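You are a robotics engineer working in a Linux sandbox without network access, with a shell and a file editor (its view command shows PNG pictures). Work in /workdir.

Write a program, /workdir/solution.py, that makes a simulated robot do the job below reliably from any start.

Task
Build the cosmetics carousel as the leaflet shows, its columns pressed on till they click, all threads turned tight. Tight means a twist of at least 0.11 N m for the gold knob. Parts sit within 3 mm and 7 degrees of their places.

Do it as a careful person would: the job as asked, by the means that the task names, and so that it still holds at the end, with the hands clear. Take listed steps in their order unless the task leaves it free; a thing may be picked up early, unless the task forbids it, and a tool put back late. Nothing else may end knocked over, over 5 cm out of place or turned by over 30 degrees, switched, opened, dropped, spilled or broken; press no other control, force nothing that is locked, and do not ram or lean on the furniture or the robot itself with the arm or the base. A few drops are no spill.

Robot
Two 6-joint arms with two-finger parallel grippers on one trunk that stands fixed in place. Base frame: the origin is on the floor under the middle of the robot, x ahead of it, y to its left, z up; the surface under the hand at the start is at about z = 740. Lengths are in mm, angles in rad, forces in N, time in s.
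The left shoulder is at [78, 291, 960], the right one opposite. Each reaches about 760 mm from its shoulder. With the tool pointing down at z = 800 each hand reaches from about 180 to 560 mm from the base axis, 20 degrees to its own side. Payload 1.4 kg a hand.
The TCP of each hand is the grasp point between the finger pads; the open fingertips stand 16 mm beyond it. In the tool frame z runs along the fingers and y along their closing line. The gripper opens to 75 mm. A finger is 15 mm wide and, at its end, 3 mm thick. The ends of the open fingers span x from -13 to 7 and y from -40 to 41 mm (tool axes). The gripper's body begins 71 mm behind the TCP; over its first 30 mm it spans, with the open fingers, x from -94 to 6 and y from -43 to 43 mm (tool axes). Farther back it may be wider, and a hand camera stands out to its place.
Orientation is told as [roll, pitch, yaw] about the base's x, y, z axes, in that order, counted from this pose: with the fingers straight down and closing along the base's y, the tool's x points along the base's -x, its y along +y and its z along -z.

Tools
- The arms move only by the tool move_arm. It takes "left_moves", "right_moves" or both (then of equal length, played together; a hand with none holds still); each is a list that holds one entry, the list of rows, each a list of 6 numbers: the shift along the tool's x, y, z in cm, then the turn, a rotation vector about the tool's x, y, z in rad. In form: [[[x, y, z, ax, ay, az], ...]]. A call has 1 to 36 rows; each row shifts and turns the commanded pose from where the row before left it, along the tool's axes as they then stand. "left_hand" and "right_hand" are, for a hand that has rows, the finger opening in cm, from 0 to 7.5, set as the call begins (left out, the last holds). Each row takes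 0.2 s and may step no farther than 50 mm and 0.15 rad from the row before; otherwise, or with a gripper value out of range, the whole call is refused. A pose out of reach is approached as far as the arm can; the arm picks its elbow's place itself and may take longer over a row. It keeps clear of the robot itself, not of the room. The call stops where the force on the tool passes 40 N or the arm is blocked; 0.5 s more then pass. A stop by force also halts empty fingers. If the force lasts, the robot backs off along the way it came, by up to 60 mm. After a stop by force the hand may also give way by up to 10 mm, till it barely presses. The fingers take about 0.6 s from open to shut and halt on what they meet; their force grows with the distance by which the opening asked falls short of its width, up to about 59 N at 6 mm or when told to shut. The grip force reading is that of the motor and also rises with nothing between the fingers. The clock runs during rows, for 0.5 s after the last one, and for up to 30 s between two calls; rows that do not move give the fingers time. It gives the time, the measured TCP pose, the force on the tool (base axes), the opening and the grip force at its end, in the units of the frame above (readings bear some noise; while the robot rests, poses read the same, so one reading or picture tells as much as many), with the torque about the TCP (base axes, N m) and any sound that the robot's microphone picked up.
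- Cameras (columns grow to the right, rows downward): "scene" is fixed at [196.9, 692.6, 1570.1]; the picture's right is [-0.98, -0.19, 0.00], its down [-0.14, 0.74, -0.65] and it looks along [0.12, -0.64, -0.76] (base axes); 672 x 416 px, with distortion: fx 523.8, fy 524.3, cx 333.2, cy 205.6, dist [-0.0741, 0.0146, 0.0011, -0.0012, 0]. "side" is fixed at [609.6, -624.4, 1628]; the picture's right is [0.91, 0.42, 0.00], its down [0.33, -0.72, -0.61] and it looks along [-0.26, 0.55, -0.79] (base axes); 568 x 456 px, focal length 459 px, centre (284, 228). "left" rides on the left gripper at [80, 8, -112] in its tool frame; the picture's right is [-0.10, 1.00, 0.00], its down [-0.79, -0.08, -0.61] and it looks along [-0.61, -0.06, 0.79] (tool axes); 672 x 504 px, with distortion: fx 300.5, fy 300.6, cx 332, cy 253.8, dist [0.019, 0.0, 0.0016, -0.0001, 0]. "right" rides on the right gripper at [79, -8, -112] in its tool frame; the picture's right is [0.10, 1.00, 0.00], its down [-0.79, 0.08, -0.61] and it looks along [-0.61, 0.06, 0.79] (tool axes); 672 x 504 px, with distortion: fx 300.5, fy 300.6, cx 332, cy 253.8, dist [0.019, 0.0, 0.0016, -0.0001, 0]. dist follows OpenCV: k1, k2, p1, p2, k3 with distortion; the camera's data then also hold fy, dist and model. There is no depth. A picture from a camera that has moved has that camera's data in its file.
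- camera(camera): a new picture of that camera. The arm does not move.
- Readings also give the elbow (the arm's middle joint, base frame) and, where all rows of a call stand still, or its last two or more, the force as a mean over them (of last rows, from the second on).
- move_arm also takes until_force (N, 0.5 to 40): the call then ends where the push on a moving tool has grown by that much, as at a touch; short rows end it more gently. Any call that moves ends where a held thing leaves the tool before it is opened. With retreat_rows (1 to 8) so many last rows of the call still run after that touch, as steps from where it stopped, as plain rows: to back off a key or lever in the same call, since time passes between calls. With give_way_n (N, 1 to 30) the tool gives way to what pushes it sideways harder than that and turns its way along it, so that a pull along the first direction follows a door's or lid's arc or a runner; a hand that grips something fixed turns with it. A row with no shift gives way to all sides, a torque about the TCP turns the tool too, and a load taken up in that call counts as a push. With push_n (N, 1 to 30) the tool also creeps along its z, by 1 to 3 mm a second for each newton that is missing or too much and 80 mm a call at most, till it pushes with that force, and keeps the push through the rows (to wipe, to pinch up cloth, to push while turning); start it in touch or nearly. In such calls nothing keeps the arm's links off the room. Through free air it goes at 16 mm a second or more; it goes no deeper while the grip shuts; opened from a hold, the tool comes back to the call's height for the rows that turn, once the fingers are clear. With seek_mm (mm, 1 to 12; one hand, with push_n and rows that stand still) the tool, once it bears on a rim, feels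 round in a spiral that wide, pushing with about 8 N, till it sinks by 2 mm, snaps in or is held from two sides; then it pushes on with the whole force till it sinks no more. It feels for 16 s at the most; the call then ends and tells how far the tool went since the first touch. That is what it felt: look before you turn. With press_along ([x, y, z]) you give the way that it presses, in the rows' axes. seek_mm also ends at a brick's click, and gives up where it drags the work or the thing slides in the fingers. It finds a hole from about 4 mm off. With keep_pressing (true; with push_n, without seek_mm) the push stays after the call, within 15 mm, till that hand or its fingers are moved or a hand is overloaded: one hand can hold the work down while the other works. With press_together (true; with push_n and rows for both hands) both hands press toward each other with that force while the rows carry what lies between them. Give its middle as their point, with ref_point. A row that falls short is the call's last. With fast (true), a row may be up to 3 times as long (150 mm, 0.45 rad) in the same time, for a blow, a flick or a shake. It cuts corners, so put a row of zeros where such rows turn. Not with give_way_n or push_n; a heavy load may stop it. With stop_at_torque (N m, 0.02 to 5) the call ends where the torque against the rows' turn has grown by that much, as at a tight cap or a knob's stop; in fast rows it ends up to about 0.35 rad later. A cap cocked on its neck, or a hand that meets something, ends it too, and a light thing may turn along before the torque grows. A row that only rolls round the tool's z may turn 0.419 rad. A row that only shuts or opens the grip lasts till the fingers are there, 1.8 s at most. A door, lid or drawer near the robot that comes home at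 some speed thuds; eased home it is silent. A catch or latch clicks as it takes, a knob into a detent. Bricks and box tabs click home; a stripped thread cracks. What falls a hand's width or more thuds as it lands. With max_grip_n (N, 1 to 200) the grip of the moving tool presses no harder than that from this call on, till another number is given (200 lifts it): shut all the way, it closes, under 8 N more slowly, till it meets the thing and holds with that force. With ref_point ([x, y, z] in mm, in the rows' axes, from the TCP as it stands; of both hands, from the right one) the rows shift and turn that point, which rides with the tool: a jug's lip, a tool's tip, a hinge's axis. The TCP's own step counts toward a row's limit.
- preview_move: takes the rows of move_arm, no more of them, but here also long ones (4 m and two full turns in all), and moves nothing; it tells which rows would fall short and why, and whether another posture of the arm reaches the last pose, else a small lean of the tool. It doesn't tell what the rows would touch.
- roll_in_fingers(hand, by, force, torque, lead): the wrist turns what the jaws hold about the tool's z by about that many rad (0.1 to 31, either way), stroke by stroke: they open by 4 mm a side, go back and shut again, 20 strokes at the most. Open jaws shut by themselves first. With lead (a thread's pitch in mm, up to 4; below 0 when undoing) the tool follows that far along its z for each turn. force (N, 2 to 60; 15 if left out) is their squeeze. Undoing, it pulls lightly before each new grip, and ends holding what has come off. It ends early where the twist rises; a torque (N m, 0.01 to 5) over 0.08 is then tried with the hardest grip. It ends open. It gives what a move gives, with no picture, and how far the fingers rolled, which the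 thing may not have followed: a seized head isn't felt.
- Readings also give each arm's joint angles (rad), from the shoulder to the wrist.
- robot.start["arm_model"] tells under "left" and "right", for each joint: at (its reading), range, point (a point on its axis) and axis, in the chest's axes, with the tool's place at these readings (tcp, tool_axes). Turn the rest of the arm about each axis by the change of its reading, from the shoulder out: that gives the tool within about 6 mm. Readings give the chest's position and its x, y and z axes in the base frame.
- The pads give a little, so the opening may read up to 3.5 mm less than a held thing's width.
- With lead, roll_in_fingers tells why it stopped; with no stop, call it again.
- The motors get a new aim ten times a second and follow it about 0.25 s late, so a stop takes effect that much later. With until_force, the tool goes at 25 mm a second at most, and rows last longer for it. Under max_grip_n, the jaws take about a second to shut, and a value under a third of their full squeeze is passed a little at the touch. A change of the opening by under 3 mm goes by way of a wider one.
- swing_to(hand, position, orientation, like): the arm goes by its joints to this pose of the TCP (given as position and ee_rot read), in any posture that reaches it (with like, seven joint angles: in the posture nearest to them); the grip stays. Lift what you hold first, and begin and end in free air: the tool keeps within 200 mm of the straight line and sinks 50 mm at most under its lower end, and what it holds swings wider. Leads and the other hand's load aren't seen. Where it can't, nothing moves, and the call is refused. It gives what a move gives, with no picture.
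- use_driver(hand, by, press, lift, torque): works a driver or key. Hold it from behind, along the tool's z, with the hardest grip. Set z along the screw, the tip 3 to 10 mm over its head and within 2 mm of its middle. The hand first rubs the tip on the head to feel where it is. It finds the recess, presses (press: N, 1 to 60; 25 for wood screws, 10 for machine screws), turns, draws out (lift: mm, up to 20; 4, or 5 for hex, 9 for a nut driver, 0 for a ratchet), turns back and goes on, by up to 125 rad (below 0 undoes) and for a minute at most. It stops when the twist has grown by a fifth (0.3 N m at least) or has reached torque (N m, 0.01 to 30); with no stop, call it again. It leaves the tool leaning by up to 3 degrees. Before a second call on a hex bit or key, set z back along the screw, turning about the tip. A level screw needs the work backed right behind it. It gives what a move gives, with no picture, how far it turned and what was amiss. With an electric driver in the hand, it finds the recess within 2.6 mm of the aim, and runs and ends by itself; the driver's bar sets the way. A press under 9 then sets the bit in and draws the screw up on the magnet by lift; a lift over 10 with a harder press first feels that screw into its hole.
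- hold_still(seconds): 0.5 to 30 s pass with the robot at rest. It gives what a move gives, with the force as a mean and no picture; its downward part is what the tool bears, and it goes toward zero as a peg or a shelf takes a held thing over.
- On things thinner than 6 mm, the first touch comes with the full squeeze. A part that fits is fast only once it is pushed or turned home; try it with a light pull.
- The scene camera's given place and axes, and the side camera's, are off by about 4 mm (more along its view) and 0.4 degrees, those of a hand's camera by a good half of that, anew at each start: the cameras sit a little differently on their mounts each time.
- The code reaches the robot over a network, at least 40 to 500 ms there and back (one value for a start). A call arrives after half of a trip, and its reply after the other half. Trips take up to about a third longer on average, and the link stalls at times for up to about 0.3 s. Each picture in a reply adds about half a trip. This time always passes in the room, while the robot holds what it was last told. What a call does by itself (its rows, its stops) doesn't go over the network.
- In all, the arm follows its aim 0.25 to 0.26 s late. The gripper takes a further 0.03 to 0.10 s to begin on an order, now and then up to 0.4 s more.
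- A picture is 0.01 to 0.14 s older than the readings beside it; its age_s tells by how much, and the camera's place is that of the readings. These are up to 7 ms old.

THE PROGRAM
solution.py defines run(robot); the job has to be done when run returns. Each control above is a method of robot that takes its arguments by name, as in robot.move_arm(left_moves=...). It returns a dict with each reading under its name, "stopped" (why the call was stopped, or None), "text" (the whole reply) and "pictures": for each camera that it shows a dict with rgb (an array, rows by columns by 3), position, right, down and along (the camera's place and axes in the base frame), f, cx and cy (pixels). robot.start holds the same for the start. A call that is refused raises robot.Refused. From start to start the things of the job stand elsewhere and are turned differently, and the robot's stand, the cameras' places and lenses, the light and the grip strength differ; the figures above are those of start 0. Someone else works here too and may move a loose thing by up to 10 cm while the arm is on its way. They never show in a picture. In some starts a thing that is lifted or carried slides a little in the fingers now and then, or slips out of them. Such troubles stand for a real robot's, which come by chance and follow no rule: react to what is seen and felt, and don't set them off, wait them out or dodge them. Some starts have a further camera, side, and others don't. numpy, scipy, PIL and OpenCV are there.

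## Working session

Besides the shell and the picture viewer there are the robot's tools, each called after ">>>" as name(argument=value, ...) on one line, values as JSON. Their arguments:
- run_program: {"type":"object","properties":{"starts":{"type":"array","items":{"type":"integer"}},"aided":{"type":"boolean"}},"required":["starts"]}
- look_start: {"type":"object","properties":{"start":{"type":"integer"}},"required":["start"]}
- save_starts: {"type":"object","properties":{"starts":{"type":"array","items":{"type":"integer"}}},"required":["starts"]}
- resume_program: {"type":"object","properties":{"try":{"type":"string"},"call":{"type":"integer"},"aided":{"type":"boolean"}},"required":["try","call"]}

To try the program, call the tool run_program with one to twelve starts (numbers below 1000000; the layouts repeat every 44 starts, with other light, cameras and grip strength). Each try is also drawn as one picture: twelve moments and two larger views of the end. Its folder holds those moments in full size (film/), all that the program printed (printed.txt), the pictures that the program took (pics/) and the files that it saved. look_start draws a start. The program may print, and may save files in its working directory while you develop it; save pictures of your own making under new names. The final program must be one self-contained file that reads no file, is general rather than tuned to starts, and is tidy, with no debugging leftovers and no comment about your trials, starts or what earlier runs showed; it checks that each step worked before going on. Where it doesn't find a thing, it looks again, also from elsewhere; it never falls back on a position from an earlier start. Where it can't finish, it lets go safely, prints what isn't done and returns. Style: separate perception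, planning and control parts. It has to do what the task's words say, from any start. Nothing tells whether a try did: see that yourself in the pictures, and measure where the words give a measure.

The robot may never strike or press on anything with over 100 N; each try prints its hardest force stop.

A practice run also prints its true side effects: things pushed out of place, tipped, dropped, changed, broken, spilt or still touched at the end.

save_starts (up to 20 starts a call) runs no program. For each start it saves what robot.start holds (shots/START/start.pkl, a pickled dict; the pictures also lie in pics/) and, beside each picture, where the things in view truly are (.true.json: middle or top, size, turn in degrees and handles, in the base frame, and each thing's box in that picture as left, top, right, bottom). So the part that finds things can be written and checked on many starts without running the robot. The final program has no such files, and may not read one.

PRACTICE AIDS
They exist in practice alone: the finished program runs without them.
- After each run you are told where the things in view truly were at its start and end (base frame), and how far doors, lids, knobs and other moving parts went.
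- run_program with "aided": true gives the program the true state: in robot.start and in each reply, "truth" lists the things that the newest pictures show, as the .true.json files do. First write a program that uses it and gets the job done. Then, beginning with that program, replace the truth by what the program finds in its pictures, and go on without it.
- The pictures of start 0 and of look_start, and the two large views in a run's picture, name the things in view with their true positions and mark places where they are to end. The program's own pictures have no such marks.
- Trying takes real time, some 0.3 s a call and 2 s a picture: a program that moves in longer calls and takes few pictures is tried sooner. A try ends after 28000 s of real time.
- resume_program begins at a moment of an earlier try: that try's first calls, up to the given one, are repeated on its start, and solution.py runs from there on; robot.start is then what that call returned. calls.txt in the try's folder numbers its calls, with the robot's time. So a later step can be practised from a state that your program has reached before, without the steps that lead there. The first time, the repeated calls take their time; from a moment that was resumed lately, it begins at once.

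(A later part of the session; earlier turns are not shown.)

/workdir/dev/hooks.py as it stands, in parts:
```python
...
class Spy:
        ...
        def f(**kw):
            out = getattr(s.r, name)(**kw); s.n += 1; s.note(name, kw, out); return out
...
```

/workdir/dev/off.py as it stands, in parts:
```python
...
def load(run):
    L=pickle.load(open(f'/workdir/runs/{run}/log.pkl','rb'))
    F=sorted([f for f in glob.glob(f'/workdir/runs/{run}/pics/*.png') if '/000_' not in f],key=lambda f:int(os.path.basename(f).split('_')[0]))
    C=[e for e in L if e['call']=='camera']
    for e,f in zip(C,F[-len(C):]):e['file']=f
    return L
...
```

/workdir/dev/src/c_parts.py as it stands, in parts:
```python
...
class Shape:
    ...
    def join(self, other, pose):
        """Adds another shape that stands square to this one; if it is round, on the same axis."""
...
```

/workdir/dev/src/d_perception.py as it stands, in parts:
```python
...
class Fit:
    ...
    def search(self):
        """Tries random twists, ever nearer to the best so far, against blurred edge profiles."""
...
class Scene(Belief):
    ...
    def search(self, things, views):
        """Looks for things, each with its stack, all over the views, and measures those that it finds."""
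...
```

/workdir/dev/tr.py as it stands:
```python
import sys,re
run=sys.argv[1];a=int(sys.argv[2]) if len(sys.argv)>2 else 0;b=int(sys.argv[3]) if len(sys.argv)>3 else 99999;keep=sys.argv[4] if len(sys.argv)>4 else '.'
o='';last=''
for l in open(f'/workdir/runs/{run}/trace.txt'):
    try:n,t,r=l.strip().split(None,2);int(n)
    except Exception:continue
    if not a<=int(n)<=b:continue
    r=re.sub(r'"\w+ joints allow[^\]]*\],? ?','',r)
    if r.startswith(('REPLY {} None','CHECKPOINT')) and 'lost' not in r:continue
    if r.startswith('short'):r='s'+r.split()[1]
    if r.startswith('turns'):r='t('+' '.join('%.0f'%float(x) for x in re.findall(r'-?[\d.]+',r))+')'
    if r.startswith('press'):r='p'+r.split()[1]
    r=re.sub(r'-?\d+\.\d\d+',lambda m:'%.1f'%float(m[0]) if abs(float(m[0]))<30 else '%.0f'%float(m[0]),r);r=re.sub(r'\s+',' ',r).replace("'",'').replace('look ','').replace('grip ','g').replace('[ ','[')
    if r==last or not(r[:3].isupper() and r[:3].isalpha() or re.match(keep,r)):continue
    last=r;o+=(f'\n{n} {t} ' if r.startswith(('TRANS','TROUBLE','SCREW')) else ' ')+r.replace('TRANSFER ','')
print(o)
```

>>> run_program(starts=[44,45,46,47,48,49,50,51,52,53,54,65], aided=true)

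```text
start 44: the program ran to its end; ended at 1633 s after 816 calls; force stops 0; side effects: none; picture: runs/015_start44/film.png
truly, at the start (base frame, mm): carousel foot middle [373.0, -19.0, 766.0], turned -88.0 degrees; glide ring middle [326.0, -228.0, 752.0], turned 176.0 degrees; large round tray middle [435.0, 228.0, 764.0], turned -88.0 degrees; medium round tray middle [498.0, -298.0, 764.0], turned 8.0 degrees; small round tray middle [214.0, 256.0, 764.0], turned -154.0 degrees; brush plate middle [319.0, -360.0, 763.0], turned -78.0 degrees; tall divider middle [238.0, 143.0, 781.0], turned 2.0 degrees; tall divider middle [239.0, 109.0, 781.0], turned 2.0 degrees; tall divider middle [240.0, 75.0, 781.0], turned 2.0 degrees; tall divider middle [241.0, 41.0, 781.0], turned 2.0 degrees; low divider middle [244.0, -67.0, 769.0], turned 2.0 degrees; low divider middle [245.0, -101.0, 769.0], turned 2.0 degrees; low divider middle [246.0, -135.0, 769.0], turned 2.0 degrees; low divider middle [247.0, -169.0, 769.0], turned 2.0 degrees; long bamboo column middle [508.0, -127.0, 787.0], turned -1.0 degrees; short bamboo column middle [339.0, -132.0, 772.0], turned -34.0 degrees
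truly, at the end (base frame, mm): carousel foot middle [373.0, -20.0, 766.0], turned -88.0 degrees; glide ring middle [372.0, -20.0, 768.0], turned -159.0 degrees; large round tray middle [372.0, -20.0, 788.0], turned 134.0 degrees; medium round tray middle [373.0, -20.0, 875.0], turned 39.0 degrees; small round tray middle [373.0, -20.0, 931.0], turned 35.0 degrees; brush plate middle [373.0, -20.0, 986.0], turned -149.0 degrees; tall divider middle [406.0, -56.0, 805.0], turned -46.0 degrees; tall divider middle [337.0, -54.0, 805.0], turned 44.0 degrees; tall divider middle [338.0, 14.0, 805.0], turned -46.0 degrees; tall divider middle [410.0, 15.0, 805.0], turned -136.0 degrees; low divider middle [348.0, 11.0, 879.0], turned -51.0 degrees; low divider middle [342.0, -45.0, 879.0], turned 39.0 degrees; low divider middle [403.0, 4.0, 879.0], turned 39.0 degrees; low divider middle [397.0, -51.0, 879.0], turned -51.0 degrees; long bamboo column middle [372.0, -20.0, 832.0], turned -50.0 degrees; short bamboo column middle [373.0, -20.0, 903.0], turned -145.0 degrees
Trying again: the right arm stopped: stopped in row 15 (right hand): the held thing left the tool; the commanded pose is now the measured one.
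Trying again: the right arm stopped: stopped in row 25 (right hand): the held thing left the tool; the commanded pose is now the measured one.
Trying again: the right arm stopped: stopped in row 25 (right hand): the held thing left the tool; the commanded pose is now the measured one.
Trying again: the right arm stopped: stopped in row 26 (right hand): the held thing left the tool; the commanded pose is now the measured one.
Trying again: the right arm stopped: stopped in row 26 (right hand): the held thing left the tool; the commanded pose is now the measured one.
Trying again: the right arm stopped: stopped in row 28 (right hand): the held thing left the tool; the commanded pose is now the measured one.
Trying again: the right arm stopped: stopped in row 25 (right hand): the held thing left the tool; the commanded pose is now the measured one.
Trying again: the right arm stopped: stopped in row 25 (right hand): the held thing left the tool; the commanded pose is now the measured one.
Not done: the gold knob is not tight.
real 5207 cpu 74 sim 1633

start 45: the program ran to its end; ended at 1628 s after 779 calls; force stops 0; side effects: none; picture: runs/015_start45/film.png
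truly, at the start (base frame, mm): carousel foot middle [415.0, 4.0, 766.0], turned -89.0 degrees; glide ring middle [383.0, -152.0, 752.0], turned -89.0 degrees; large round tray middle [526.0, 291.0, 764.0], turned -90.0 degrees; medium round tray middle [492.0, -296.0, 764.0], turned -102.0 degrees; small round tray middle [305.0, 325.0, 764.0], turned 59.0 degrees; brush plate middle [279.0, -283.0, 763.0], turned -33.0 degrees; tall divider middle [282.0, 168.0, 781.0], turned 1.0 degrees; tall divider middle [283.0, 134.0, 781.0], turned 1.0 degrees; tall divider middle [283.0, 100.0, 781.0], turned 1.0 degrees; tall divider middle [284.0, 66.0, 781.0], turned 1.0 degrees; low divider middle [286.0, -42.0, 769.0], turned 1.0 degrees; low divider middle [287.0, -76.0, 769.0], turned 1.0 degrees; low divider middle [287.0, -110.0, 769.0], turned 1.0 degrees; low divider middle [288.0, -144.0, 769.0], turned 1.0 degrees; long bamboo column middle [569.0, -50.0, 787.0], turned 174.0 degrees; short bamboo column middle [502.0, -103.0, 772.0], turned -67.0 degrees
truly, at the end (base frame, mm): carousel foot middle [416.0, 2.0, 766.0], turned -89.0 degrees; glide ring middle [415.0, 2.0, 768.0], turned -70.0 degrees; large round tray middle [416.0, 2.0, 788.0], turned -84.0 degrees; medium round tray middle [416.0, 2.0, 875.0], turned -85.0 degrees; small round tray middle [416.0, 2.0, 931.0], turned 95.0 degrees; brush plate middle [416.0, 2.0, 986.0], turned -88.0 degrees; tall divider middle [421.0, -48.0, 805.0], turned -84.0 degrees; tall divider middle [465.0, 7.0, 805.0], turned 6.0 degrees; tall divider middle [411.0, 53.0, 805.0], turned -84.0 degrees; tall divider middle [367.0, -4.0, 805.0], turned 6.0 degrees; low divider middle [376.0, -2.0, 879.0],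 turned 5.0 degrees; low divider middle [412.0, 40.0, 879.0], turned -85.0 degrees; low divider middle [419.0, -38.0, 879.0], turned 95.0 degrees; low divider middle [454.0, 6.0, 879.0], turned 5.0 degrees; long bamboo column middle [416.0, 2.0, 832.0], turned -174.0 degrees; short bamboo column middle [416.0, 2.0, 903.0], turned -85.0 degrees
Trying again: the right arm stopped: stopped in row 29 (right hand): the held thing left the tool; the commanded pose is now the measured one.
Trying again: the left arm stopped: stopped in row 25 (left hand): the held thing left the tool; the commanded pose is now the measured one.
Trying again: the left arm stopped: stopped in row 27 (left hand): the held thing left the tool; the commanded pose is now the measured one.
Trying again: the left arm stopped: stopped in row 25 (left hand): the held thing left the tool; the commanded pose is now the measured one.
Trying again: the left arm stopped: stopped in row 25 (left hand): the held thing left the tool; the commanded pose is now the measured one.
Trying again: the fingers did not close on the gold knob.
Trying again: the tall divider is not where it was.
Not done: the gold knob is not tight.
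real 4545 cpu 67 sim 1628

start 46: the program ran to its end; ended at 1974 s after 818 calls; force stops 0; side effects: none; picture: runs/015_start46/film.png
truly, at the start (base frame, mm): carousel foot middle [481.0, -104.0, 766.0], turned -89.0 degrees; glide ring middle [479.0, -250.0, 752.0], turned -136.0 degrees; large round tray middle [548.0, 142.0, 764.0], turned -89.0 degrees; medium round tray middle [551.0, -402.0, 764.0], turned 85.0 degrees; small round tray middle [372.0, 224.0, 764.0], turned 114.0 degrees; brush plate middle [347.0, -387.0, 763.0], turned 130.0 degrees; tall divider middle [349.0, 60.0, 781.0], turned 1.0 degrees; tall divider middle [350.0, 26.0, 781.0], turned 1.0 degrees; tall divider middle [350.0, -8.0, 781.0], turned 1.0 degrees; tall divider middle [351.0, -42.0, 781.0], turned 1.0 degrees; low divider middle [352.0, -150.0, 769.0], turned 1.0 degrees; low divider middle [352.0, -184.0, 769.0], turned 1.0 degrees; low divider middle [353.0, -218.0, 769.0], turned 1.0 degrees; low divider middle [353.0, -252.0, 769.0], turned 1.0 degrees; long bamboo column middle [475.0, 1.0, 787.0], turned -63.0 degrees; short bamboo column middle [583.0, -60.0, 772.0], turned 48.0 degrees
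truly, at the end (base frame, mm): carousel foot middle [482.0, -105.0, 766.0], turned -89.0 degrees; glide ring middle [482.0, -105.0, 768.0], turned -120.0 degrees; large round tray middle [482.0, -106.0, 788.0], turned 94.0 degrees; medium round tray middle [581.0, 36.0, 813.0], turned -48.0 degrees; small round tray middle [615.0, 85.0, 787.0], turned -58.0 degrees; brush plate middle [672.0, 251.0, 770.0], turned -114.0 degrees; tall divider middle [531.0, -102.0, 805.0], turned 4.0 degrees; tall divider middle [486.0, -154.0, 805.0], turned -86.0 degrees; tall divider middle [434.0, -109.0, 805.0], turned 4.0 degrees; tall divider middle [479.0, -56.0, 805.0], turned -86.0 degrees; low divider middle [567.0, 51.0, 772.0], turned -5.0 degrees; low divider middle [526.0, 87.0, 750.0], turned -61.0 degrees; low divider middle [631.0, 14.0, 754.0], turned -41.0 degrees; low divider middle [582.0, 27.0, 755.0], turned -36.0 degrees; long bamboo column middle [555.0, -3.0, 822.0], turned 142.0 degrees; short bamboo column middle [628.0, 103.0, 770.0], turned 11.0 degrees
Trying again: the right arm stopped: stopped in row 30 (right hand): the held thing left the tool; the commanded pose is now the measured one.
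Trying again: the tall divider is not where it was.
Trying again: the right arm stopped: stopped in row 24 (right hand): the held thing left the tool; the commanded pose is now the measured one.
Trying again: the fingers did not close on the gold knob.
Trying again: the gold knob is not where it was.
Trying again: the gold knob has come off.
Trying again: no hand can bring the gold knob to its place.
Trying again: no hand can bring the gold knob to its place.
Trying again: no hand can bring the gold knob to its place.
Trying again: no hand can bring the gold knob to its place.
Trying again: no hand can bring the gold knob to its place.
Trying again: no hand can bring the gold knob to its place.
Not done: the gold knob is not in its place.
real 5264 cpu 111 sim 1974

start 47: the program ran to its end; ended at 439 s after 216 calls; force stops 0; side effects: none; picture: runs/015_start47/film.png
truly, at the start (base frame, mm): carousel foot middle [365.0, -80.0, 766.0], turned -90.0 degrees; glide ring middle [318.0, -239.0, 752.0], turned 75.0 degrees; large round tray middle [427.0, 195.0, 764.0], turned 97.0 degrees; medium round tray middle [483.0, -348.0, 764.0], turned 72.0 degrees; small round tray middle [252.0, 284.0, 764.0], turned 5.0 degrees; brush plate middle [235.0, -407.0, 763.0], turned -133.0 degrees; tall divider middle [235.0, 86.0, 781.0], turned 0.0 degrees; tall divider middle [235.0, 52.0, 781.0], turned 0.0 degrees; tall divider middle [235.0, 18.0, 781.0], turned 0.0 degrees; tall divider middle [235.0, -16.0, 781.0], turned 0.0 degrees; low divider middle [235.0, -124.0, 769.0], turned 0.0 degrees; low divider middle [235.0, -158.0, 769.0], turned 0.0 degrees; low divider middle [235.0, -192.0, 769.0], turned 0.0 degrees; low divider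 middle [235.0, -226.0, 769.0], turned 0.0 degrees; long bamboo column middle [189.0, 145.0, 787.0], turned 0.0 degrees; short bamboo column middle [464.0, -64.0, 772.0], turned 150.0 degrees
truly, at the end (base frame, mm): carousel foot middle [365.0, -80.0, 766.0], turned -90.0 degrees; glide ring middle [365.0, -80.0, 768.0], turned 97.0 degrees; large round tray middle [365.0, -80.0, 788.0], turned 10.0 degrees; medium round tray middle [483.0, -348.0, 764.0], turned 71.0 degrees; small round tray middle [252.0, 284.0, 764.0], turned 5.0 degrees; brush plate middle [235.0, -407.0, 763.0], turned -133.0 degrees; tall divider middle [236.0, 85.0, 781.0], turned 0.0 degrees; tall divider middle [236.0, 48.0, 781.0], turned 0.0 degrees; tall divider middle [413.0, -72.0, 805.0], turned 10.0 degrees; tall divider middle [315.0, -89.0, 805.0], turned 10.0 degrees; low divider middle [235.0, -124.0, 769.0], turned 0.0 degrees; low divider middle [235.0, -158.0, 769.0], turned 0.0 degrees; low divider middle [235.0, -192.0, 769.0], turned 0.0 degrees; low divider middle [235.0, -226.0, 769.0], turned 0.0 degrees; long bamboo column middle [189.0, 145.0, 787.0], turned -1.0 degrees; short bamboo column middle [354.0, -256.0, 772.0], turned 90.0 degrees
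Trying again: the tall divider has slipped.
Trying again: the tall divider is not where it was.
Trying again: the tall divider is not where it was.
Trying again: the tall divider is not where it was.
Trying again: the tall divider is not where it was.
Trying again: the tall divider is not where it was.
Trying again: the tall divider is not where it was.
Not done: the tall divider is not in its place.
real 813 cpu 54 sim 439

start 48: the program ran to its end; ended at 1617 s after 827 calls; force stops 0; side effects: none; picture: runs/015_start48/film.png
truly, at the start (base frame, mm): carousel foot middle [473.0, -184.0, 766.0], turned -88.0 degrees; glide ring middle [449.0, -367.0, 752.0], turned -6.0 degrees; large round tray middle [533.0, 63.0, 764.0], turned -88.0 degrees; medium round tray middle [582.0, -504.0, 764.0], turned -94.0 degrees; small round tray middle [354.0, 86.0, 764.0], turned -88.0 degrees; brush plate middle [383.0, -500.0, 763.0], turned -138.0 degrees; tall divider middle [336.0, -24.0, 781.0], turned 2.0 degrees; tall divider middle [338.0, -58.0, 781.0], turned 2.0 degrees; tall divider middle [339.0, -92.0, 781.0], turned 2.0 degrees; tall divider middle [340.0, -126.0, 781.0], turned 2.0 degrees; low divider middle [345.0, -234.0, 769.0], turned 2.0 degrees; low divider middle [346.0, -268.0, 769.0], turned 2.0 degrees; low divider middle [348.0, -302.0, 769.0], turned 2.0 degrees; low divider middle [349.0, -336.0, 769.0], turned 2.0 degrees; long bamboo column middle [512.0, -299.0, 787.0], turned -85.0 degrees; short bamboo column middle [645.0, -128.0, 772.0], turned -50.0 degrees
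truly, at the end (base frame, mm): carousel foot middle [474.0, -186.0, 766.0], turned -88.0 degrees; glide ring middle [474.0, -186.0, 768.0], turned 36.0 degrees; large round tray middle [474.0, -186.0, 788.0], turned -82.0 degrees; medium round tray middle [474.0, -186.0, 875.0], turned -88.0 degrees; small round tray middle [469.0, -182.0, 932.0], turned -179.0 degrees; brush plate middle [459.0, -172.0, 987.0], turned -91.0 degrees; tall divider middle [467.0, -138.0, 805.0], turned 99.0 degrees; tall divider middle [525.0, -178.0, 805.0], turned 8.0 degrees; tall divider middle [481.0, -235.0, 805.0], turned -82.0 degrees; tall divider middle [426.0, -193.0, 805.0], turned 8.0 degrees; low divider middle [435.0, -187.0, 879.0], turned 2.0 degrees; low divider middle [512.0, -184.0, 879.0], turned 3.0 degrees; low divider middle [472.0, -147.0, 879.0], turned -88.0 degrees; low divider middle [475.0, -226.0, 879.0], turned -88.0 degrees; long bamboo column middle [474.0, -186.0, 832.0], turned -85.0 degrees; short bamboo column middle [465.0, -177.0, 961.0], turned -91.0 degrees
Trying again: the right arm stopped: stopped in row 21 (right hand): the held thing left the tool; the commanded pose is now the measured one.
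Trying again: the tall divider is not where it was.
Trying again: the right arm stopped: stopped in row 25 (right hand): the held thing left the tool; the commanded pose is now the measured one.
Trying again: the right arm stopped: stopped in row 16 (right hand): the held thing left the tool; the commanded pose is now the measured one.
Trying again: the right arm stopped: stopped in row 27 (right hand): the held thing left the tool; the commanded pose is now the measured one.
Trying again: the right arm stopped: stopped in row 22 (right hand): the held thing left the tool; the commanded pose is now the measured one.
Trying again: the right arm stopped: stopped in row 28 (right hand): the held thing left the tool; the commanded pose is now the measured one.
Not done: the gold knob is not tight.
real 5495 cpu 70 sim 1617

start 49: the program ran to its end; ended at 513 s after 247 calls; force stops 0; side effects: none; picture: runs/015_start49/film.png
truly, at the start (base frame, mm): carousel foot middle [473.0, 31.0, 766.0], turned -97.0 degrees; glide ring middle [521.0, -114.0, 752.0], turned 79.0 degrees; large round tray middle [537.0, 217.0, 764.0], turned -91.0 degrees; medium round tray middle [578.0, -268.0, 764.0], turned 99.0 degrees; small round tray middle [377.0, 347.0, 763.0], turned 83.0 degrees; brush plate middle [314.0, -280.0, 763.0], turned -19.0 degrees; tall divider middle [336.0, 141.0, 781.0], turned -1.0 degrees; tall divider middle [336.0, 107.0, 781.0], turned -1.0 degrees; tall divider middle [335.0, 73.0, 781.0], turned -1.0 degrees; tall divider middle [335.0, 39.0, 781.0], turned -1.0 degrees; low divider middle [333.0, -69.0, 769.0], turned -1.0 degrees; low divider middle [333.0, -103.0, 769.0], turned -1.0 degrees; low divider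 middle [332.0, -137.0, 769.0], turned -1.0 degrees; low divider middle [331.0, -171.0, 769.0], turned -1.0 degrees; long bamboo column middle [677.0, -51.0, 769.0], turned 174.0 degrees; short bamboo column middle [636.0, -132.0, 772.0], turned -162.0 degrees
truly, at the end (base frame, mm): carousel foot middle [473.0, 31.0, 766.0], turned -97.0 degrees; glide ring middle [472.0, 32.0, 768.0], turned 86.0 degrees; large round tray middle [473.0, 32.0, 788.0], turned -89.0 degrees; medium round tray middle [578.0, -268.0, 764.0], turned 99.0 degrees; small round tray middle [377.0, 347.0, 763.0], turned 83.0 degrees; brush plate middle [314.0, -280.0, 763.0], turned -19.0 degrees; tall divider middle [473.0, -20.0, 805.0], turned -89.0 degrees; tall divider middle [522.0, 32.0, 805.0], turned 1.0 degrees; tall divider middle [473.0, 83.0, 805.0], turned -89.0 degrees; tall divider middle [422.0, 31.0, 805.0], turned 1.0 degrees; low divider middle [333.0, -69.0, 769.0], turned -1.0 degrees; low divider middle [332.0, -103.0, 769.0], turned -1.0 degrees; low divider middle [332.0, -137.0, 769.0], turned -1.0 degrees; low divider middle [331.0, -171.0, 769.0], turned -1.0 degrees; long bamboo column middle [677.0, -51.0, 769.0], turned 179.0 degrees; short bamboo column middle [636.0, -132.0, 772.0], turned -162.0 degrees
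Trying again: the long column does not sit in its place.
Trying again: the fingers did not close on the long column.
Trying again: the long column is not where it was.
Trying again: the long column is not where it was.
Trying again: the long column is not where it was.
Trying again: the long column is not where it was.
Trying again: the long column is not where it was.
Not done: the long column is not in its place.
real 773 cpu 45 sim 512

start 50: the program ran to its end; ended at 1526 s after 768 calls; force stops 0; side effects: none; picture: runs/015_start50/film.png
truly, at the start (base frame, mm): carousel foot middle [462.0, -101.0, 766.0], turned -91.0 degrees; glide ring middle [421.0, -240.0, 752.0], turned 13.0 degrees; large round tray middle [553.0, 216.0, 764.0], turned 79.0 degrees; medium round tray middle [563.0, -313.0, 764.0], turned 21.0 degrees; small round tray middle [324.0, 233.0, 764.0], turned 159.0 degrees; brush plate middle [358.0, -418.0, 763.0], turned 170.0 degrees; tall divider middle [333.0, 66.0, 781.0], turned -1.0 degrees; tall divider middle [333.0, 32.0, 781.0], turned -1.0 degrees; tall divider middle [332.0, -2.0, 781.0], turned -1.0 degrees; tall divider middle [332.0, -36.0, 781.0], turned -1.0 degrees; low divider middle [331.0, -144.0, 769.0], turned -1.0 degrees; low divider middle [331.0, -178.0, 769.0], turned -1.0 degrees; low divider middle [331.0, -212.0, 769.0], turned -1.0 degrees; low divider middle [330.0, -246.0, 769.0], turned -1.0 degrees; long bamboo column middle [667.0, 46.0, 779.0], turned -9.0 degrees; short bamboo column middle [625.0, 72.0, 772.0], turned 50.0 degrees
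truly, at the end (base frame, mm): carousel foot middle [462.0, -102.0, 766.0], turned -91.0 degrees; glide ring middle [462.0, -102.0, 768.0], turned 29.0 degrees; large round tray middle [462.0, -103.0, 788.0], turned -85.0 degrees; medium round tray middle [462.0, -102.0, 875.0], turned -90.0 degrees; small round tray middle [462.0, -102.0, 931.0], turned -4.0 degrees; brush plate middle [462.0, -102.0, 987.0], turned 86.0 degrees; tall divider middle [513.0, -98.0, 805.0], turned 5.0 degrees; tall divider middle [466.0, -153.0, 805.0], turned -85.0 degrees; tall divider middle [412.0, -107.0, 805.0], turned 5.0 degrees; tall divider middle [457.0, -52.0, 805.0], turned -85.0 degrees; low divider middle [462.0, -63.0, 879.0], turned -90.0 degrees; low divider middle [423.0, -102.0, 879.0], turned 0.0 degrees; low divider middle [462.0, -141.0, 879.0], turned -90.0 degrees; low divider middle [501.0, -103.0, 879.0], turned 0.0 degrees; long bamboo column middle [462.0, -103.0, 832.0], turned -178.0 degrees; short bamboo column middle [462.0, -102.0, 960.0], turned -94.0 degrees
Trying again: the short column can't be lined up.
Trying again: the right arm stopped: stopped in row 27 (right hand): the held thing left the tool; the commanded pose is now the measured one.
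Trying again: the right arm stopped: stopped in row 25 (right hand): the held thing left the tool; the commanded pose is now the measured one.
Trying again: the tall divider is not where it was.
Trying again: the tall divider is not where it was.
Trying again: the tall divider is not where it was.
Trying again: the tall divider is not where it was.
Trying again: the right arm stopped: stopped in row 24 (right hand): the held thing left the tool; the commanded pose is now the measured one.
Not done: the gold knob is not tight.
real 5097 cpu 68 sim 1526

start 51: the program ran to its end; ended at 824 s after 393 calls; force stops 0; side effects: none; picture: runs/015_start51/film.png
truly, at the start (base frame, mm): carousel foot middle [373.0, -39.0, 766.0], turned -91.0 degrees; glide ring middle [387.0, -166.0, 752.0], turned -148.0 degrees; large round tray middle [446.0, 205.0, 764.0], turned -91.0 degrees; medium round tray middle [491.0, -313.0, 764.0], turned -173.0 degrees; small round tray middle [240.0, 312.0, 764.0], turned -108.0 degrees; brush plate middle [306.0, -291.0, 763.0], turned -160.0 degrees; tall divider middle [245.0, 128.0, 781.0], turned -1.0 degrees; tall divider middle [245.0, 94.0, 781.0], turned -1.0 degrees; tall divider middle [244.0, 60.0, 781.0], turned -1.0 degrees; tall divider middle [244.0, 26.0, 781.0], turned -1.0 degrees; low divider middle [243.0, -82.0, 769.0], turned -1.0 degrees; low divider middle [242.0, -116.0, 769.0], turned -1.0 degrees; low divider middle [242.0, -150.0, 769.0], turned -1.0 degrees; low divider middle [241.0, -184.0, 769.0], turned -1.0 degrees; long bamboo column middle [229.0, -28.0, 787.0], turned -40.0 degrees; short bamboo column middle [541.0, -112.0, 772.0], turned 137.0 degrees
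truly, at the end (base frame, mm): carousel foot middle [373.0, -39.0, 766.0], turned -91.0 degrees; glide ring middle [373.0, -40.0, 768.0], turned -130.0 degrees; large round tray middle [373.0, -39.0, 788.0], turned -169.0 degrees; medium round tray middle [373.0, -39.0, 875.0], turned -169.0 degrees; small round tray middle [373.0, -40.0, 931.0], turned 102.0 degrees; brush plate middle [372.0, -40.0, 986.0], turned -169.0 degrees; tall divider middle [422.0, -29.0, 805.0], turned 11.0 degrees; tall divider middle [382.0, -88.0, 805.0], turned 101.0 degrees; tall divider middle [363.0, 10.0, 805.0], turned -79.0 degrees; tall divider middle [324.0, -49.0, 805.0], turned 11.0 degrees; low divider middle [333.0, -47.0, 879.0], turned 11.0 degrees; low divider middle [381.0, -78.0, 879.0], turned 101.0 degrees; low divider middle [365.0, -1.0, 879.0], turned 101.0 degrees; low divider middle [411.0, -31.0, 879.0], turned 11.0 degrees; long bamboo column middle [373.0, -39.0, 832.0], turned -78.0 degrees; short bamboo column middle [373.0, -40.0, 959.0], turned 102.0 degrees
Trying again: the right arm finds no free way.
Trying again: the right arm finds no free way.
Trying again: the right arm finds no free way.
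Trying again: the right arm finds no free way.
Trying again: the right arm finds no free way.
Trying again: the right arm finds no free way.
Trying again: the right arm finds no free way.
Not done: the gold knob is not in its place.
real 1620 cpu 53 sim 824

start 52: the program ran to its end; ended at 1815 s after 957 calls; force stops 0; side effects: none; picture: runs/015_start52/film.png
truly, at the start (base frame, mm): carousel foot middle [469.0, -199.0, 766.0], turned -87.0 degrees; glide ring middle [615.0, -256.0, 752.0], turned -68.0 degrees; large round tray middle [560.0, 30.0, 764.0], turned 176.0 degrees; medium round tray middle [570.0, -449.0, 764.0], turned -87.0 degrees; small round tray middle [331.0, 62.0, 764.0], turned -171.0 degrees; brush plate middle [328.0, -476.0, 763.0], turned 12.0 degrees; tall divider middle [332.0, -39.0, 781.0], turned 3.0 degrees; tall divider middle [333.0, -73.0, 781.0], turned 3.0 degrees; tall divider middle [335.0, -107.0, 781.0], turned 3.0 degrees; tall divider middle [336.0, -141.0, 781.0], turned 3.0 degrees; low divider middle [341.0, -248.0, 769.0], turned 3.0 degrees; low divider middle [343.0, -282.0, 769.0], turned 3.0 degrees; low divider middle [344.0, -316.0, 769.0], turned 3.0 degrees; low divider middle [346.0, -350.0, 769.0], turned 3.0 degrees; long bamboo column middle [459.0, -296.0, 787.0], turned 101.0 degrees; short bamboo column middle [584.0, -189.0, 772.0], turned -120.0 degrees
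truly, at the end (base frame, mm): carousel foot middle [469.0, -198.0, 766.0], turned -87.0 degrees; glide ring middle [469.0, -198.0, 768.0], turned -51.0 degrees; large round tray middle [469.0, -199.0, 788.0], turned -175.0 degrees; medium round tray middle [461.0, -199.0, 875.0], turned -87.0 degrees; small round tray middle [456.0, -199.0, 931.0], turned 176.0 degrees; brush plate middle [446.0, -198.0, 987.0], turned 86.0 degrees; tall divider middle [473.0, -247.0, 805.0], turned 95.0 degrees; tall divider middle [465.0, -148.0, 805.0], turned 95.0 degrees; tall divider middle [517.0, -194.0, 805.0], turned 5.0 degrees; tall divider middle [418.0, -203.0, 805.0], turned 5.0 degrees; low divider middle [420.0, -201.0, 876.0], turned 3.0 degrees; low divider middle [499.0, -197.0, 883.0], turned 3.0 degrees; low divider middle [462.0, -238.0, 879.0], turned -87.0 degrees; low divider middle [458.0, -160.0, 880.0], turned 93.0 degrees; long bamboo column middle [466.0, -199.0, 832.0], turned 95.0 degrees; short bamboo column middle [451.0, -199.0, 960.0], turned -94.0 degrees
Trying again: the tall divider can't be lined up.
Trying again: the right arm stopped: stopped in row 10 (right hand): the held thing left the tool; the commanded pose is now the measured one.
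Trying again: the right arm stopped: stopped in row 25 (right hand): the held thing left the tool; the commanded pose is now the measured one.
Trying again: the right arm stopped: stopped in row 23 (right hand): the held thing left the tool; the commanded pose is now the measured one.
Trying again: the right arm stopped: stopped in row 23 (right hand): the held thing left the tool; the commanded pose is now the measured one.
Trying again: the right arm stopped: stopped in row 26 (right hand): the held thing left the tool; the commanded pose is now the measured one.
Trying again: the right arm stopped: stopped in row 24 (right hand): the held thing left the tool; the commanded pose is now the measured one.
Trying again: the right arm stopped: stopped in row 25 (right hand): the held thing left the tool; the commanded pose is now the measured one.
Trying again: the gold knob is not where it was.
Not done: the gold knob is not tight.
real 5658 cpu 81 sim 1815

start 53: the program ran to its end; ended at 1574 s after 739 calls; force stops 0; side effects: none; picture: runs/015_start53/film.png
truly, at the start (base frame, mm): carousel foot middle [370.0, -157.0, 766.0], turned -91.0 degrees; glide ring middle [386.0, -282.0, 752.0], turned -122.0 degrees; large round tray middle [463.0, 67.0, 764.0], turned 75.0 degrees; medium round tray middle [453.0, -414.0, 764.0], turned -91.0 degrees; small round tray middle [260.0, 215.0, 763.0], turned 134.0 degrees; brush plate middle [298.0, -446.0, 763.0], turned 150.0 degrees; tall divider middle [244.0, 12.0, 781.0], turned -1.0 degrees; tall divider middle [243.0, -22.0, 781.0], turned -1.0 degrees; tall divider middle [242.0, -56.0, 781.0], turned -1.0 degrees; tall divider middle [241.0, -90.0, 781.0], turned -1.0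 degrees; low divider middle [239.0, -198.0, 769.0], turned -1.0 degrees; low divider middle [238.0, -232.0, 769.0], turned -1.0 degrees; low divider middle [237.0, -266.0, 769.0], turned -1.0 degrees; low divider middle [236.0, -300.0, 769.0], turned -1.0 degrees; long bamboo column middle [319.0, -5.0, 787.0], turned -14.0 degrees; short bamboo column middle [470.0, -97.0, 772.0], turned 172.0 degrees
truly, at the end (base frame, mm): carousel foot middle [369.0, -158.0, 766.0], turned -91.0 degrees; glide ring middle [369.0, -158.0, 768.0], turned -95.0 degrees; large round tray middle [369.0, -158.0, 788.0], turned -4.0 degrees; medium round tray middle [362.0, -157.0, 875.0], turned -97.0 degrees; small round tray middle [356.0, -157.0, 931.0], turned 76.0 degrees; brush plate middle [351.0, -156.0, 986.0], turned 161.0 degrees; tall divider middle [366.0, -207.0, 805.0], turned 86.0 degrees; tall divider middle [373.0, -107.0, 805.0], turned 86.0 degrees; tall divider middle [419.0, -162.0, 805.0], turned -4.0 degrees; tall divider middle [319.0, -155.0, 805.0], turned -4.0 degrees; low divider middle [323.0, -153.0, 876.0], turned -7.0 degrees; low divider middle [400.0, -162.0, 883.0], turned -7.0 degrees; low divider middle [365.0, -118.0, 880.0], turned 83.0 degrees; low divider middle [356.0, -196.0, 879.0], turned 83.0 degrees; long bamboo column middle [366.0, -158.0, 832.0], turned -94.0 degrees; short bamboo column middle [359.0, -157.0, 903.0], turned 79.0 degrees
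Trying again: the right arm stopped: stopped in row 24 (right hand): the held thing left the tool; the commanded pose is now the measured one.
Trying again: the right arm stopped: stopped in row 26 (right hand): the held thing left the tool; the commanded pose is now the measured one.
Trying again: the tall divider is not where it was.
Trying again: the tall divider is not where it was.
Trying again: the right arm stopped: stopped in row 26 (right hand): the held thing left the tool; the commanded pose is now the measured one.
Trying again: the right arm stopped: stopped in row 27 (right hand): the held thing left the tool; the commanded pose is now the measured one.
Trying again: the right arm stopped: stopped in row 25 (right hand): the held thing left the tool; the commanded pose is now the measured one.
Not done: the gold knob is not tight.
real 4952 cpu 67 sim 1574

start 54: the program ran to its end; ended at 520 s after 262 calls; force stops 0; side effects: none; picture: runs/015_start54/film.png
truly, at the start (base frame, mm): carousel foot middle [414.0, -200.0, 766.0], turned -90.0 degrees; glide ring middle [385.0, -371.0, 752.0], turned 31.0 degrees; large round tray middle [483.0, 45.0, 764.0], turned -90.0 degrees; medium round tray middle [525.0, -504.0, 764.0], turned 75.0 degrees; small round tray middle [261.0, 143.0, 764.0], turned -127.0 degrees; brush plate middle [260.0, -449.0, 763.0], turned 126.0 degrees; tall divider middle [283.0, -35.0, 781.0], turned 0.0 degrees; tall divider middle [283.0, -69.0, 781.0], turned 0.0 degrees; tall divider middle [284.0, -103.0, 781.0], turned 0.0 degrees; tall divider middle [284.0, -137.0, 781.0], turned 0.0 degrees; low divider middle [284.0, -245.0, 769.0], turned 0.0 degrees; low divider middle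 [284.0, -279.0, 769.0], turned 0.0 degrees; low divider middle [284.0, -313.0, 769.0], turned 0.0 degrees; low divider middle [284.0, -347.0, 769.0], turned 0.0 degrees; long bamboo column middle [627.0, -317.0, 769.0], turned 180.0 degrees; short bamboo column middle [463.0, -72.0, 772.0], turned -177.0 degrees
truly, at the end (base frame, mm): carousel foot middle [414.0, -200.0, 766.0], turned -90.0 degrees; glide ring middle [414.0, -200.0, 768.0], turned 41.0 degrees; large round tray middle [414.0, -200.0, 788.0], turned -59.0 degrees; medium round tray middle [525.0, -504.0, 764.0], turned 75.0 degrees; small round tray middle [261.0, 143.0, 764.0], turned -127.0 degrees; brush plate middle [260.0, -449.0, 763.0], turned 126.0 degrees; tall divider middle [388.0, -156.0, 805.0], turned -59.0 degrees; tall divider middle [440.0, -244.0, 805.0], turned -59.0 degrees; tall divider middle [456.0, -175.0, 805.0], turned 31.0 degrees; tall divider middle [371.0, -226.0, 805.0], turned 31.0 degrees; low divider middle [284.0, -245.0, 769.0], turned 0.0 degrees; low divider middle [284.0, -279.0, 769.0], turned 0.0 degrees; low divider middle [284.0, -313.0, 769.0], turned 0.0 degrees; low divider middle [284.0, -347.0, 769.0], turned 0.0 degrees; long bamboo column middle [627.0, -317.0, 769.0], turned -180.0 degrees; short bamboo column middle [463.0, -72.0, 772.0], turned -177.0 degrees
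Trying again: the long column does not sit in its place.
Trying again: the fingers did not close on the long column.
Trying again: the fingers did not close on the long column.
Trying again: the fingers did not close on the long column.
Trying again: the fingers did not close on the long column.
Trying again: the fingers did not close on the long column.
Trying again: the fingers did not close on the long column.
Not done: the long column is not in its place.
real 883 cpu 54 sim 520

start 65: the program ran to its end; ended at 645 s after 310 calls; force stops 0; side effects: none; picture: runs/015_start65/film.png
truly, at the start (base frame, mm): carousel foot middle [495.0, -19.0, 766.0], turned -95.0 degrees; glide ring middle [488.0, -147.0, 752.0], turned -89.0 degrees; large round tray middle [482.0, 297.0, 764.0], turned -12.0 degrees; medium round tray middle [479.0, -327.0, 764.0], turned -127.0 degrees; small round tray middle [270.0, 249.0, 764.0], turned -14.0 degrees; brush plate middle [270.0, -364.0, 763.0], turned 170.0 degrees; tall divider middle [285.0, 136.0, 781.0], turned 0.0 degrees; tall divider middle [285.0, 102.0, 781.0], turned 0.0 degrees; tall divider middle [285.0, 68.0, 781.0], turned 0.0 degrees; tall divider middle [285.0, 34.0, 781.0], turned 0.0 degrees; low divider middle [285.0, -74.0, 769.0], turned 0.0 degrees; low divider middle [285.0, -108.0, 769.0], turned 0.0 degrees; low divider middle [285.0, -142.0, 769.0], turned 0.0 degrees; low divider middle [285.0, -176.0, 769.0], turned 0.0 degrees; long bamboo column middle [616.0, -51.0, 779.0], turned 161.0 degrees; short bamboo column middle [621.0, -254.0, 751.0], turned -19.0 degrees
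truly, at the end (base frame, mm): carousel foot middle [495.0, -19.0, 766.0], turned -95.0 degrees; glide ring middle [495.0, -19.0, 768.0], turned -72.0 degrees; large round tray middle [495.0, -19.0, 788.0], turned 1.0 degrees; medium round tray middle [495.0, -19.0, 875.0], turned -89.0 degrees; small round tray middle [270.0, 249.0, 764.0], turned -14.0 degrees; brush plate middle [270.0, -364.0, 763.0], turned 170.0 degrees; tall divider middle [546.0, -19.0, 805.0], turned 1.0 degrees; tall divider middle [495.0, 32.0, 805.0], turned -89.0 degrees; tall divider middle [496.0, -70.0, 805.0], turned 90.0 degrees; tall divider middle [446.0, -20.0, 805.0], turned 1.0 degrees; low divider middle [455.0, -20.0, 879.0], turned 1.0 degrees; low divider middle [402.0, -176.0, 765.0], turned -30.0 degrees; low divider middle [285.0, -141.0, 769.0], turned 0.0 degrees; low divider middle [285.0, -175.0, 769.0], turned 0.0 degrees; long bamboo column middle [495.0, -19.0, 832.0], turned 91.0 degrees; short bamboo column middle [621.0, -254.0, 751.0], turned -19.0 degrees
Trying again: the low divider has slipped.
Trying again: the low divider has slipped.
Trying again: the low divider has slipped.
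Trying again: the low divider has slipped.
Trying again: the low divider has slipped.
Trying again: the low divider has slipped.
Trying again: the low divider has slipped.
Not done: the low divider is not in its place.
real 1209 cpu 46 sim 644
```

```bash
cd /workdir; for s in 44 52; do n=$(grep "TRANSFER gk" runs/015_start$s/trace.txt | head -1 | cut -d' ' -f1); echo == $s; python dev/tr.py 015_start$s $n $((n+150)) 'g\(0' | sed 's/the commanded pose is now the measured one//g; s/REPLY {} stopped[^;]*;//' | cut -c1-900; done
```

```text
== 44

436 837s gk19 [242. -233. 749.] r 27 tilt 21 g(0, 200) 26.0
467 892s td8 [372. 33. 776.] l 4 tilt 42 g(0, 200) 3.0
472 903s gk19 [377. -17. 999.] r 27 tilt 38 g(0, 14) 26.9 TOR 30 -5 REPLY {heard: pop, pop} None REPLY {heard: snap} None g(0, 14) 26.8 REPLY {heard: snap} None TOR 64 1 KNOB True [0.3 -0.1 6.8] g(0, 14) 26.7 TOR -16 1 KNOB True [0.4 -0.2 6.4] g(0, 14) 26.8 TOR 25 1 KNOB True [0.6 -0.3 5.9] g(0, 14) 27.1 TOR 92 8 KNOB True [0.8 -0.3 5.4] g(0, 14) 26.7 TOR 38 2 KNOB True [0.9 -0.4 5.0] g(0, 14) 26.9 TOR 61 3 KNOB True [1.1 -0.5 4.5] g(0, 14) 26.9 TOR -75 2 KNOB True [1.4 -0.6 4. ] g(0, 14) 27.2 TOR -86 4 KNOB True [1.5 -0.6 3.5] g(0, 14) 26.7 TOR -16 0 KNOB True [1.5 -0.6 3.0] g(0, 14) 26.9 TOR -20 0 KNOB True [1.6 -0.6 2.6] g(0, 14) 26.9 TOR 87 1 KNOB True [1.7 -0.6 2.1] g(0, 14) 26.8 TOR -168 4 KNOB True [1.7 -0.6 1.7] g(0, 14) 27.0 TOR 29 0 KNOB True [1.6 -0.5 1.2] g(0, 14) 26.5 TOR 9 3 KNOB True [1.6 -0.6 0.8 ] g(0, 14) 26.8 TOR 9 -2 KNOB True [1.6 -0.5 0.4]
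== 52

621 1099s gk19 [457. -484. 748.] r 27 tilt 22 g(0, 200) 26.2
650 1149s td7 [456. -147. 776.] l 4 tilt 43 g(0, 200) 3.0
657 1163s gk19 [463. -198. 999.] r 27 tilt 38 g(0, 14) 26.9 TOR -18 -7 REPLY {heard: pop, pop} None REPLY {heard: snap} None g(0, 14) 26.7 REPLY {heard: snap} None TOR -135 3 KNOB True [-0.1 0.0 6.9] g(0, 14) 26.6 TOR 65 5 KNOB True [-0.1 0. 6.5 ] g(0, 14) 26.7 TOR -36 2 KNOB True [-0.2 0.0 6.0] g(0, 14) 26.8 TOR -78 8 KNOB True [-0.2 0.0 5.5] g(0, 14) 26.7 TOR 45 3 KNOB True [-0.2 -0.0 5.0] g(0, 14) 26.7 TOR -41 2 KNOB True [-0.2 0.0 4.5 ] g(0, 14) 26.7 TOR 60 1 KNOB True [-0.1 0.1 4. ] g(0, 14) 27.1 TOR -60 3 KNOB True [-0.1 0.1 3.5] g(0, 14) 26.7 TOR 57 5 KNOB True [-0.2 0.1 3.1] g(0, 14) 27.2 TOR 76 1 KNOB True [-0.2 0.1 2.6 ] g(0, 14) 26.6 TOR 1 8 KNOB True [-0.1 0.1 2.1] g(0, 14) 26.8 TOR 36 -2 KNOB True [-0.1 0.1 1.7] g(0, 14) 26.4 TOR -60 3 KNOB True [-0.1 0.1 1.2] g(0, 14) 26.6 TOR 0 4 KNOB True [-0.1 0.1 0.7] g(0, 14) 26.6 TOR -50 2 KNOB True [-0.2 -0.0 0.2]
```

```bash
cd /workdir && for s in 44 45 46 48 50 52 53; do n=$(grep "TRANSFER gk" runs/015_start$s/trace.txt | tail -n +1 | awk '$6>900 || $7>900 || $8>900' | head -1 | cut -d' ' -f1); echo; echo == $s; python - <<E
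import re
o='';on=False;k=0
for l in open('runs/015_start$s/trace.txt'):
    if 'TOR' in l:on=True
    if not on:continue
    n=l.split()[0]
    if 'TOR' in l:o+=' t'+l.split()[-1]
    elif 'KNOB' in l:o+=':%.0f'%float(re.findall(r'-?[\d.]+(?:e.\d+)?',l)[-1])
    elif 'heard' in l:o+=f' {n}'+re.search(r"heard': '([^']*)",l)[1].replace(', ','+')
    elif 'TROUBLE' in l:
        o+=f' |{n} '+('left'+re.search(r'row (\d+)',l)[1] if 'left the' in l else l.split('TROUBLE')[1][5:25])+'|';k+=1
        if k>2:break
print(o)
E
done; python - <<'E'
import pickle,numpy as np
np.set_printoptions(precision=2,suppress=True,linewidth=200)
L=pickle.load(open('/workdir/runs/015_start44/log.pkl','rb'))
for e in L:
    if 477<=e['n']<=492 and e['call']!='camera':
        o=e['out'];print(e['n'],e['call'][:4],o['right_position'],o['right_finger_gap'],o['right_ft_force'],o['right_wrist_torque'],o['left_ft_force'],o.get('heard'))
E
```

```text
== 44
 t-5 481pop+pop 483snap 485snap t1:7 t1:6 t1:6 t8:5 t2:5 t3:4 t2:4 t4:3 t0:3 t0:3 t1:2 t4:2 t0:1 t3:1 t-2:0 t2:-0 t2:-1 t4 606pop+pop:-1 |612 left25| 631pop 642snap+snap t8 644pop:-1 648snap |650 left25| |680 left26|

== 45
 t-13 486pop 490snap t0:7 t7:6 t5:6 t1:6 t3:5 t8:5 t3:4 t1:4 t4:4 t2:3 t1:3 t3:2 t-1:2 t2:2 t3:1 t-1:1 t0:0 t2:0 t7:-0 623pop |624 left29| 652snap |653 left25| |680 left27|

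== 46
 t-18 514pop+pop 518snap+snap t5:7 t-1:6 t2:6 t1:6 t1:5 t-1:5 t4:4 t1:4 t1:3 t1:3 t2:3 t1:2 t2:2 t4:1 t4:1 t-1:0 t2:-0 637pop 638snap |638 left30| |651 tall divider is not | t11 671pop:-0 676pop+snap |677 left24|

== 48
 t-11 487pop 491snap t1:7 t5:6 t2:6 t3:5 t3:5 t4:4 t5:4 t1:3 t4:3 t4:2 t6:2 t4:1 t1:1 t3:0 t5:0 t0:-0 t0:-1 t2 612pop:-1 |618 left21| |627 tall divider is not | 644pop+snap |645 left25|

== 50
 t-19 538pop+pop 542snap+snap t0:7 t4:7 t-1:7 t0:6 t3:6 t3:5 t-2:5 t2:5 t2:4 t2:4 t0:4 t3:3 t1:3 t3:2 t1:2 t0:1 t5:1 t2:1 t6:0 675pop+pop 676snap |676 left27| 677pop 703snap+snap t12 705pop+pop:-0 710snap+snap+pop |711 left25| 714snap+pop+pop |720 tall divider is not |

== 52
 t-7 666pop+pop 669snap 670snap t3:7 t5:6 t2:6 t8:5 t3:5 t2:4 t1:4 t3:4 t5:3 t1:3 t8:2 t-2:2 t3:1 t4:1 t2:0 t6:-0 |783 left25| |816 left23| 843pop |844 left23|

== 53
 t-4 452pop+pop 455snap 456snap t-1:7 t0:6 t3:6 t9:6 t2:5 t4:5 t5:4 t1:4 t-1:3 t0:3 t0:3 t2:2 t5:2 t3:1 t0:1 t6:0 t-1:-0 t4 577pop:-0 581snap 582pop+pop 583snap |583 left24| 614snap |615 left26| |628 tall divider is not |
477 move [368.6, -24.8, 1026.2] 40.1 [0.2, 0.3, -0.5] [0.0, 0.02, 0.01] [-0.9, 0.3, 0.5] None
478 move [368.7, -24.9, 1026.2] 26.9 [-0.3, 0.3, -0.1] [-0.01, -0.02, 0.02] [0.3, 0.5, 0.1] None
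479 move [374.4, -30.3, 1026.5] 26.9 [-1.3, 0.0, 0.5] [0.03, -0.08, -0.14] [0.2, 1.2, 1.3] None
480 move [374.4, -30.2, 1026.9] 26.9 [1.6, 0.2, 1.6] [-0.01, -0.06, -0.05] [0.1, 0.6, 1.2] None
481 move [374.4, -30.1, 1026.9] 40.1 [1.3, 1.1, -0.1] [-0.04, -0.04, -0.05] [1.0, 0.6, 0.9] pop, pop
482 swin [374.3, -30.1, 1026.9] 40.1 [-0.2, -0.5, 0.4] [0.02, 0.01, 0.0] [-0.6, 1.7, 0.5] None
483 move [371.2, -30.1, 1027.3] 40.1 [0.6, 0.4, -0.2] [-0.05, 0.01, -0.03] [-1.1, 1.3, 0.1] snap
484 move [371.4, -30.3, 1027.4] 26.8 [0.3, -1.0, 0.2] [-0.04, 0.03, 0.0] [-0.3, 1.0, 1.3] None
485 move [369.2, -19.5, 1023.4] 26.8 [-0.5, -0.3, 1.7] [0.03, 0.02, 0.02] [-0.3, 2.4, 0.6] snap
486 move [369.5, -19.7, 1023.8] 26.8 [-0.3, 0.1, 0.9] [0.04, 0.01, 0.01] [0.3, 1.4, 0.6] None
487 move [369.2, -19.4, 1023.8] 39.8 [-0.7, -0.6, -0.3] [-0.02, 0.01, 0.02] [-0.9, 0.2, -0.5] None
489 swin [369.3, -19.5, 1023.8] 39.8 [-0.3, 0.3, -0.1] [0.0, 0.0, -0.03] [0.2, 0.6, -1.1] None
490 move [372.4, -28.8, 1030.0] 39.8 [-1.9, -0.3, -0.8] [-0.01, -0.01, -0.02] [-0.7, 0.0, -0.4] None
491 move [372.2, -28.7, 1030.0] 26.7 [1.4, 1.0, 2.2] [-0.02, -0.03, -0.01] [-0.5, 0.4, 0.0] None
492 move [370.5, -20.5, 1025.9] 26.7 [0.2, -0.4, 2.2] [-0.04, -0.02, 0.01] [0.3, 0.6, -0.4] None
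```

```bash
cd /workdir && cat > dev/pp.py <<'E'
import pickle,sys,numpy as np
for a in sys.argv[1:]:
    if '_' in a:L=pickle.load(open(f'/workdir/runs/{a}/log.pkl','rb'));print(a);continue
    lo,hi=map(int,a.split('-'))
    for e in L:
        if lo<=e['n']<=hi and (e['call']=='move_arm' or e['out'].get('heard')):
            o=e['out'];s=e.get('side') or ('left' if 'left_hand' in e['kw'] or e['kw'].get('hand')=='left' else 'right');f=lambda v,k=1:' '.join('%.0f'%(x*k) for x in v)
            if e['call']=='camera':print(e['n'],'cam',o['heard']);continue
            print(e['n'],'%.0f'%o['clock'],s[0],len(e.get('aims',[])),'gap%.0f'%o[s+'_finger_gap'],'F',f(o[s+'_ft_force']),'T',f(o[s+'_wrist_torque'],100),'oF',f(o[{'left':'right','right':'left'}[s]+'_ft_force']),o.get('heard') or '','STOP'*bool(o['stopped']))
E
python dev/pp.py 015_start44 596-616 015_start50 670-680 015_start53 574-584; python - <<'E'
import pickle,collections
C=collections.Counter()
for s in (44,45,46,48,50,52,53):
    L=pickle.load(open(f'/workdir/runs/015_start{s}/log.pkl','rb'))
    for e in L:
        if 'pop' in str(e['out'].get('heard')):
            g=[v for k,v in e['kw'].items() if k.endswith('_hand')];C[e['call'],'open' if g and g[0]>0 else 'shut' if g else len(e.get('aims',[]))]+=1
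print(C)
E
```

```text
015_start44
596 1215 r 0 gap27 F 0 0 0 T -1 1 0 oF 0 1 -0  
597 1222 r 32 gap27 F 2 1 4 T 1 -2 0 oF 0 -0 -0  
598 1223 r 3 gap27 F 0 -0 2 T 3 -2 2 oF -1 1 1  
599 1224 r 0 gap40 F -0 0 1 T 1 0 0 oF 0 -1 -0  
602 1232 r 29 gap40 F 2 1 1 T 2 -2 2 oF -0 1 1  
603 1233 r 0 gap27 F 1 -0 0 T -1 0 -3 oF 0 1 -0  
604 1240 r 32 gap22 F 2 -1 3 T 2 -1 4 oF -1 2 0  
605 1241 r 3 gap22 F 0 -1 0 T 1 4 4 oF -1 1 0  
606 1242 r 0 gap40 F -2 -2 -2 T 1 -4 4 oF 1 -0 -0 pop, pop 
609 1250 r 30 gap40 F 1 -0 1 T -6 2 4 oF -0 -1 -0  
610 1251 r 0 gap27 F 0 1 1 T -3 2 3 oF 0 1 1  
611 1257 r 0 gap0 F 3 3 3 T -3 1 -4 oF 0 -0 1  STOP
613 1259 l 3 gap3 F -0 0 0 T -1 0 1 oF 1 0 -0  
614 1260 l 0 gap17 F 0 -0 -1 T 1 -1 0 oF 1 0 -0  
615 1262 l 10 gap17 F 1 0 -1 T -4 4 0 oF 0 0 -1  
015_start50
670 1339 r 0 gap40 F 0 -0 -0 T 2 2 1 oF -1 -0 1  
673 1346 r 27 gap40 F -1 0 0 T 1 -3 0 oF 0 0 0  
674 1348 r 0 gap27 F -0 -0 -0 T 0 2 0 oF -0 0 1  
675 1354 r 0 gap0 F 4 3 2 T -3 3 0 oF -0 0 1 pop, pop STOP
676 1355 r 0 gap0 F 1 -1 2 T 5 12 0 oF -0 0 0 snap 
677 1356 l 3 gap3 F 0 -0 0 T 3 0 -2 oF 0 1 1 pop 
678 1357 l 0 gap17 F -0 0 -1 T -2 -2 2 oF 0 -0 0  
679 1360 l 9 gap17 F 1 -1 0 T 3 2 -2 oF -0 0 -1  
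015_start53
574 1241 r 0 gap27 F -0 0 0 T 0 3 0 oF -0 0 0  
575 1248 r 32 gap22 F 1 -2 3 T 0 -5 3 oF -0 1 -0  
576 1250 r 3 gap22 F -0 -0 1 T 1 4 4 oF -1 2 0  
577 1251 r 0 gap40 F -0 -1 -2 T -2 1 -2 oF -0 -0 -0 pop 
580 1259 r 29 gap40 F -1 0 -1 T -1 -2 -5 oF -0 0 0  
581 1261 r 0 gap27 F -0 -1 0 T -2 3 -2 oF 0 0 -1 snap 
582 1266 r 0 gap0 F 3 2 2 T 0 4 0 oF 0 -1 1 pop, pop STOP
583 1267 r 0 gap0 F 0 -0 -0 T 0 -3 1 oF -0 0 0 snap 
584 1268 l 3 gap3 F 0 1 0 T -1 2 0 oF -0 -0 0  
Counter({('move_arm', 'open'): 24, ('move_arm', 0): 16, ('move_arm', 'shut'): 2, ('move_arm', 10): 2, ('move_arm', 3): 1, ('move_arm', 9): 1, ('swing_to', 0): 1})
```

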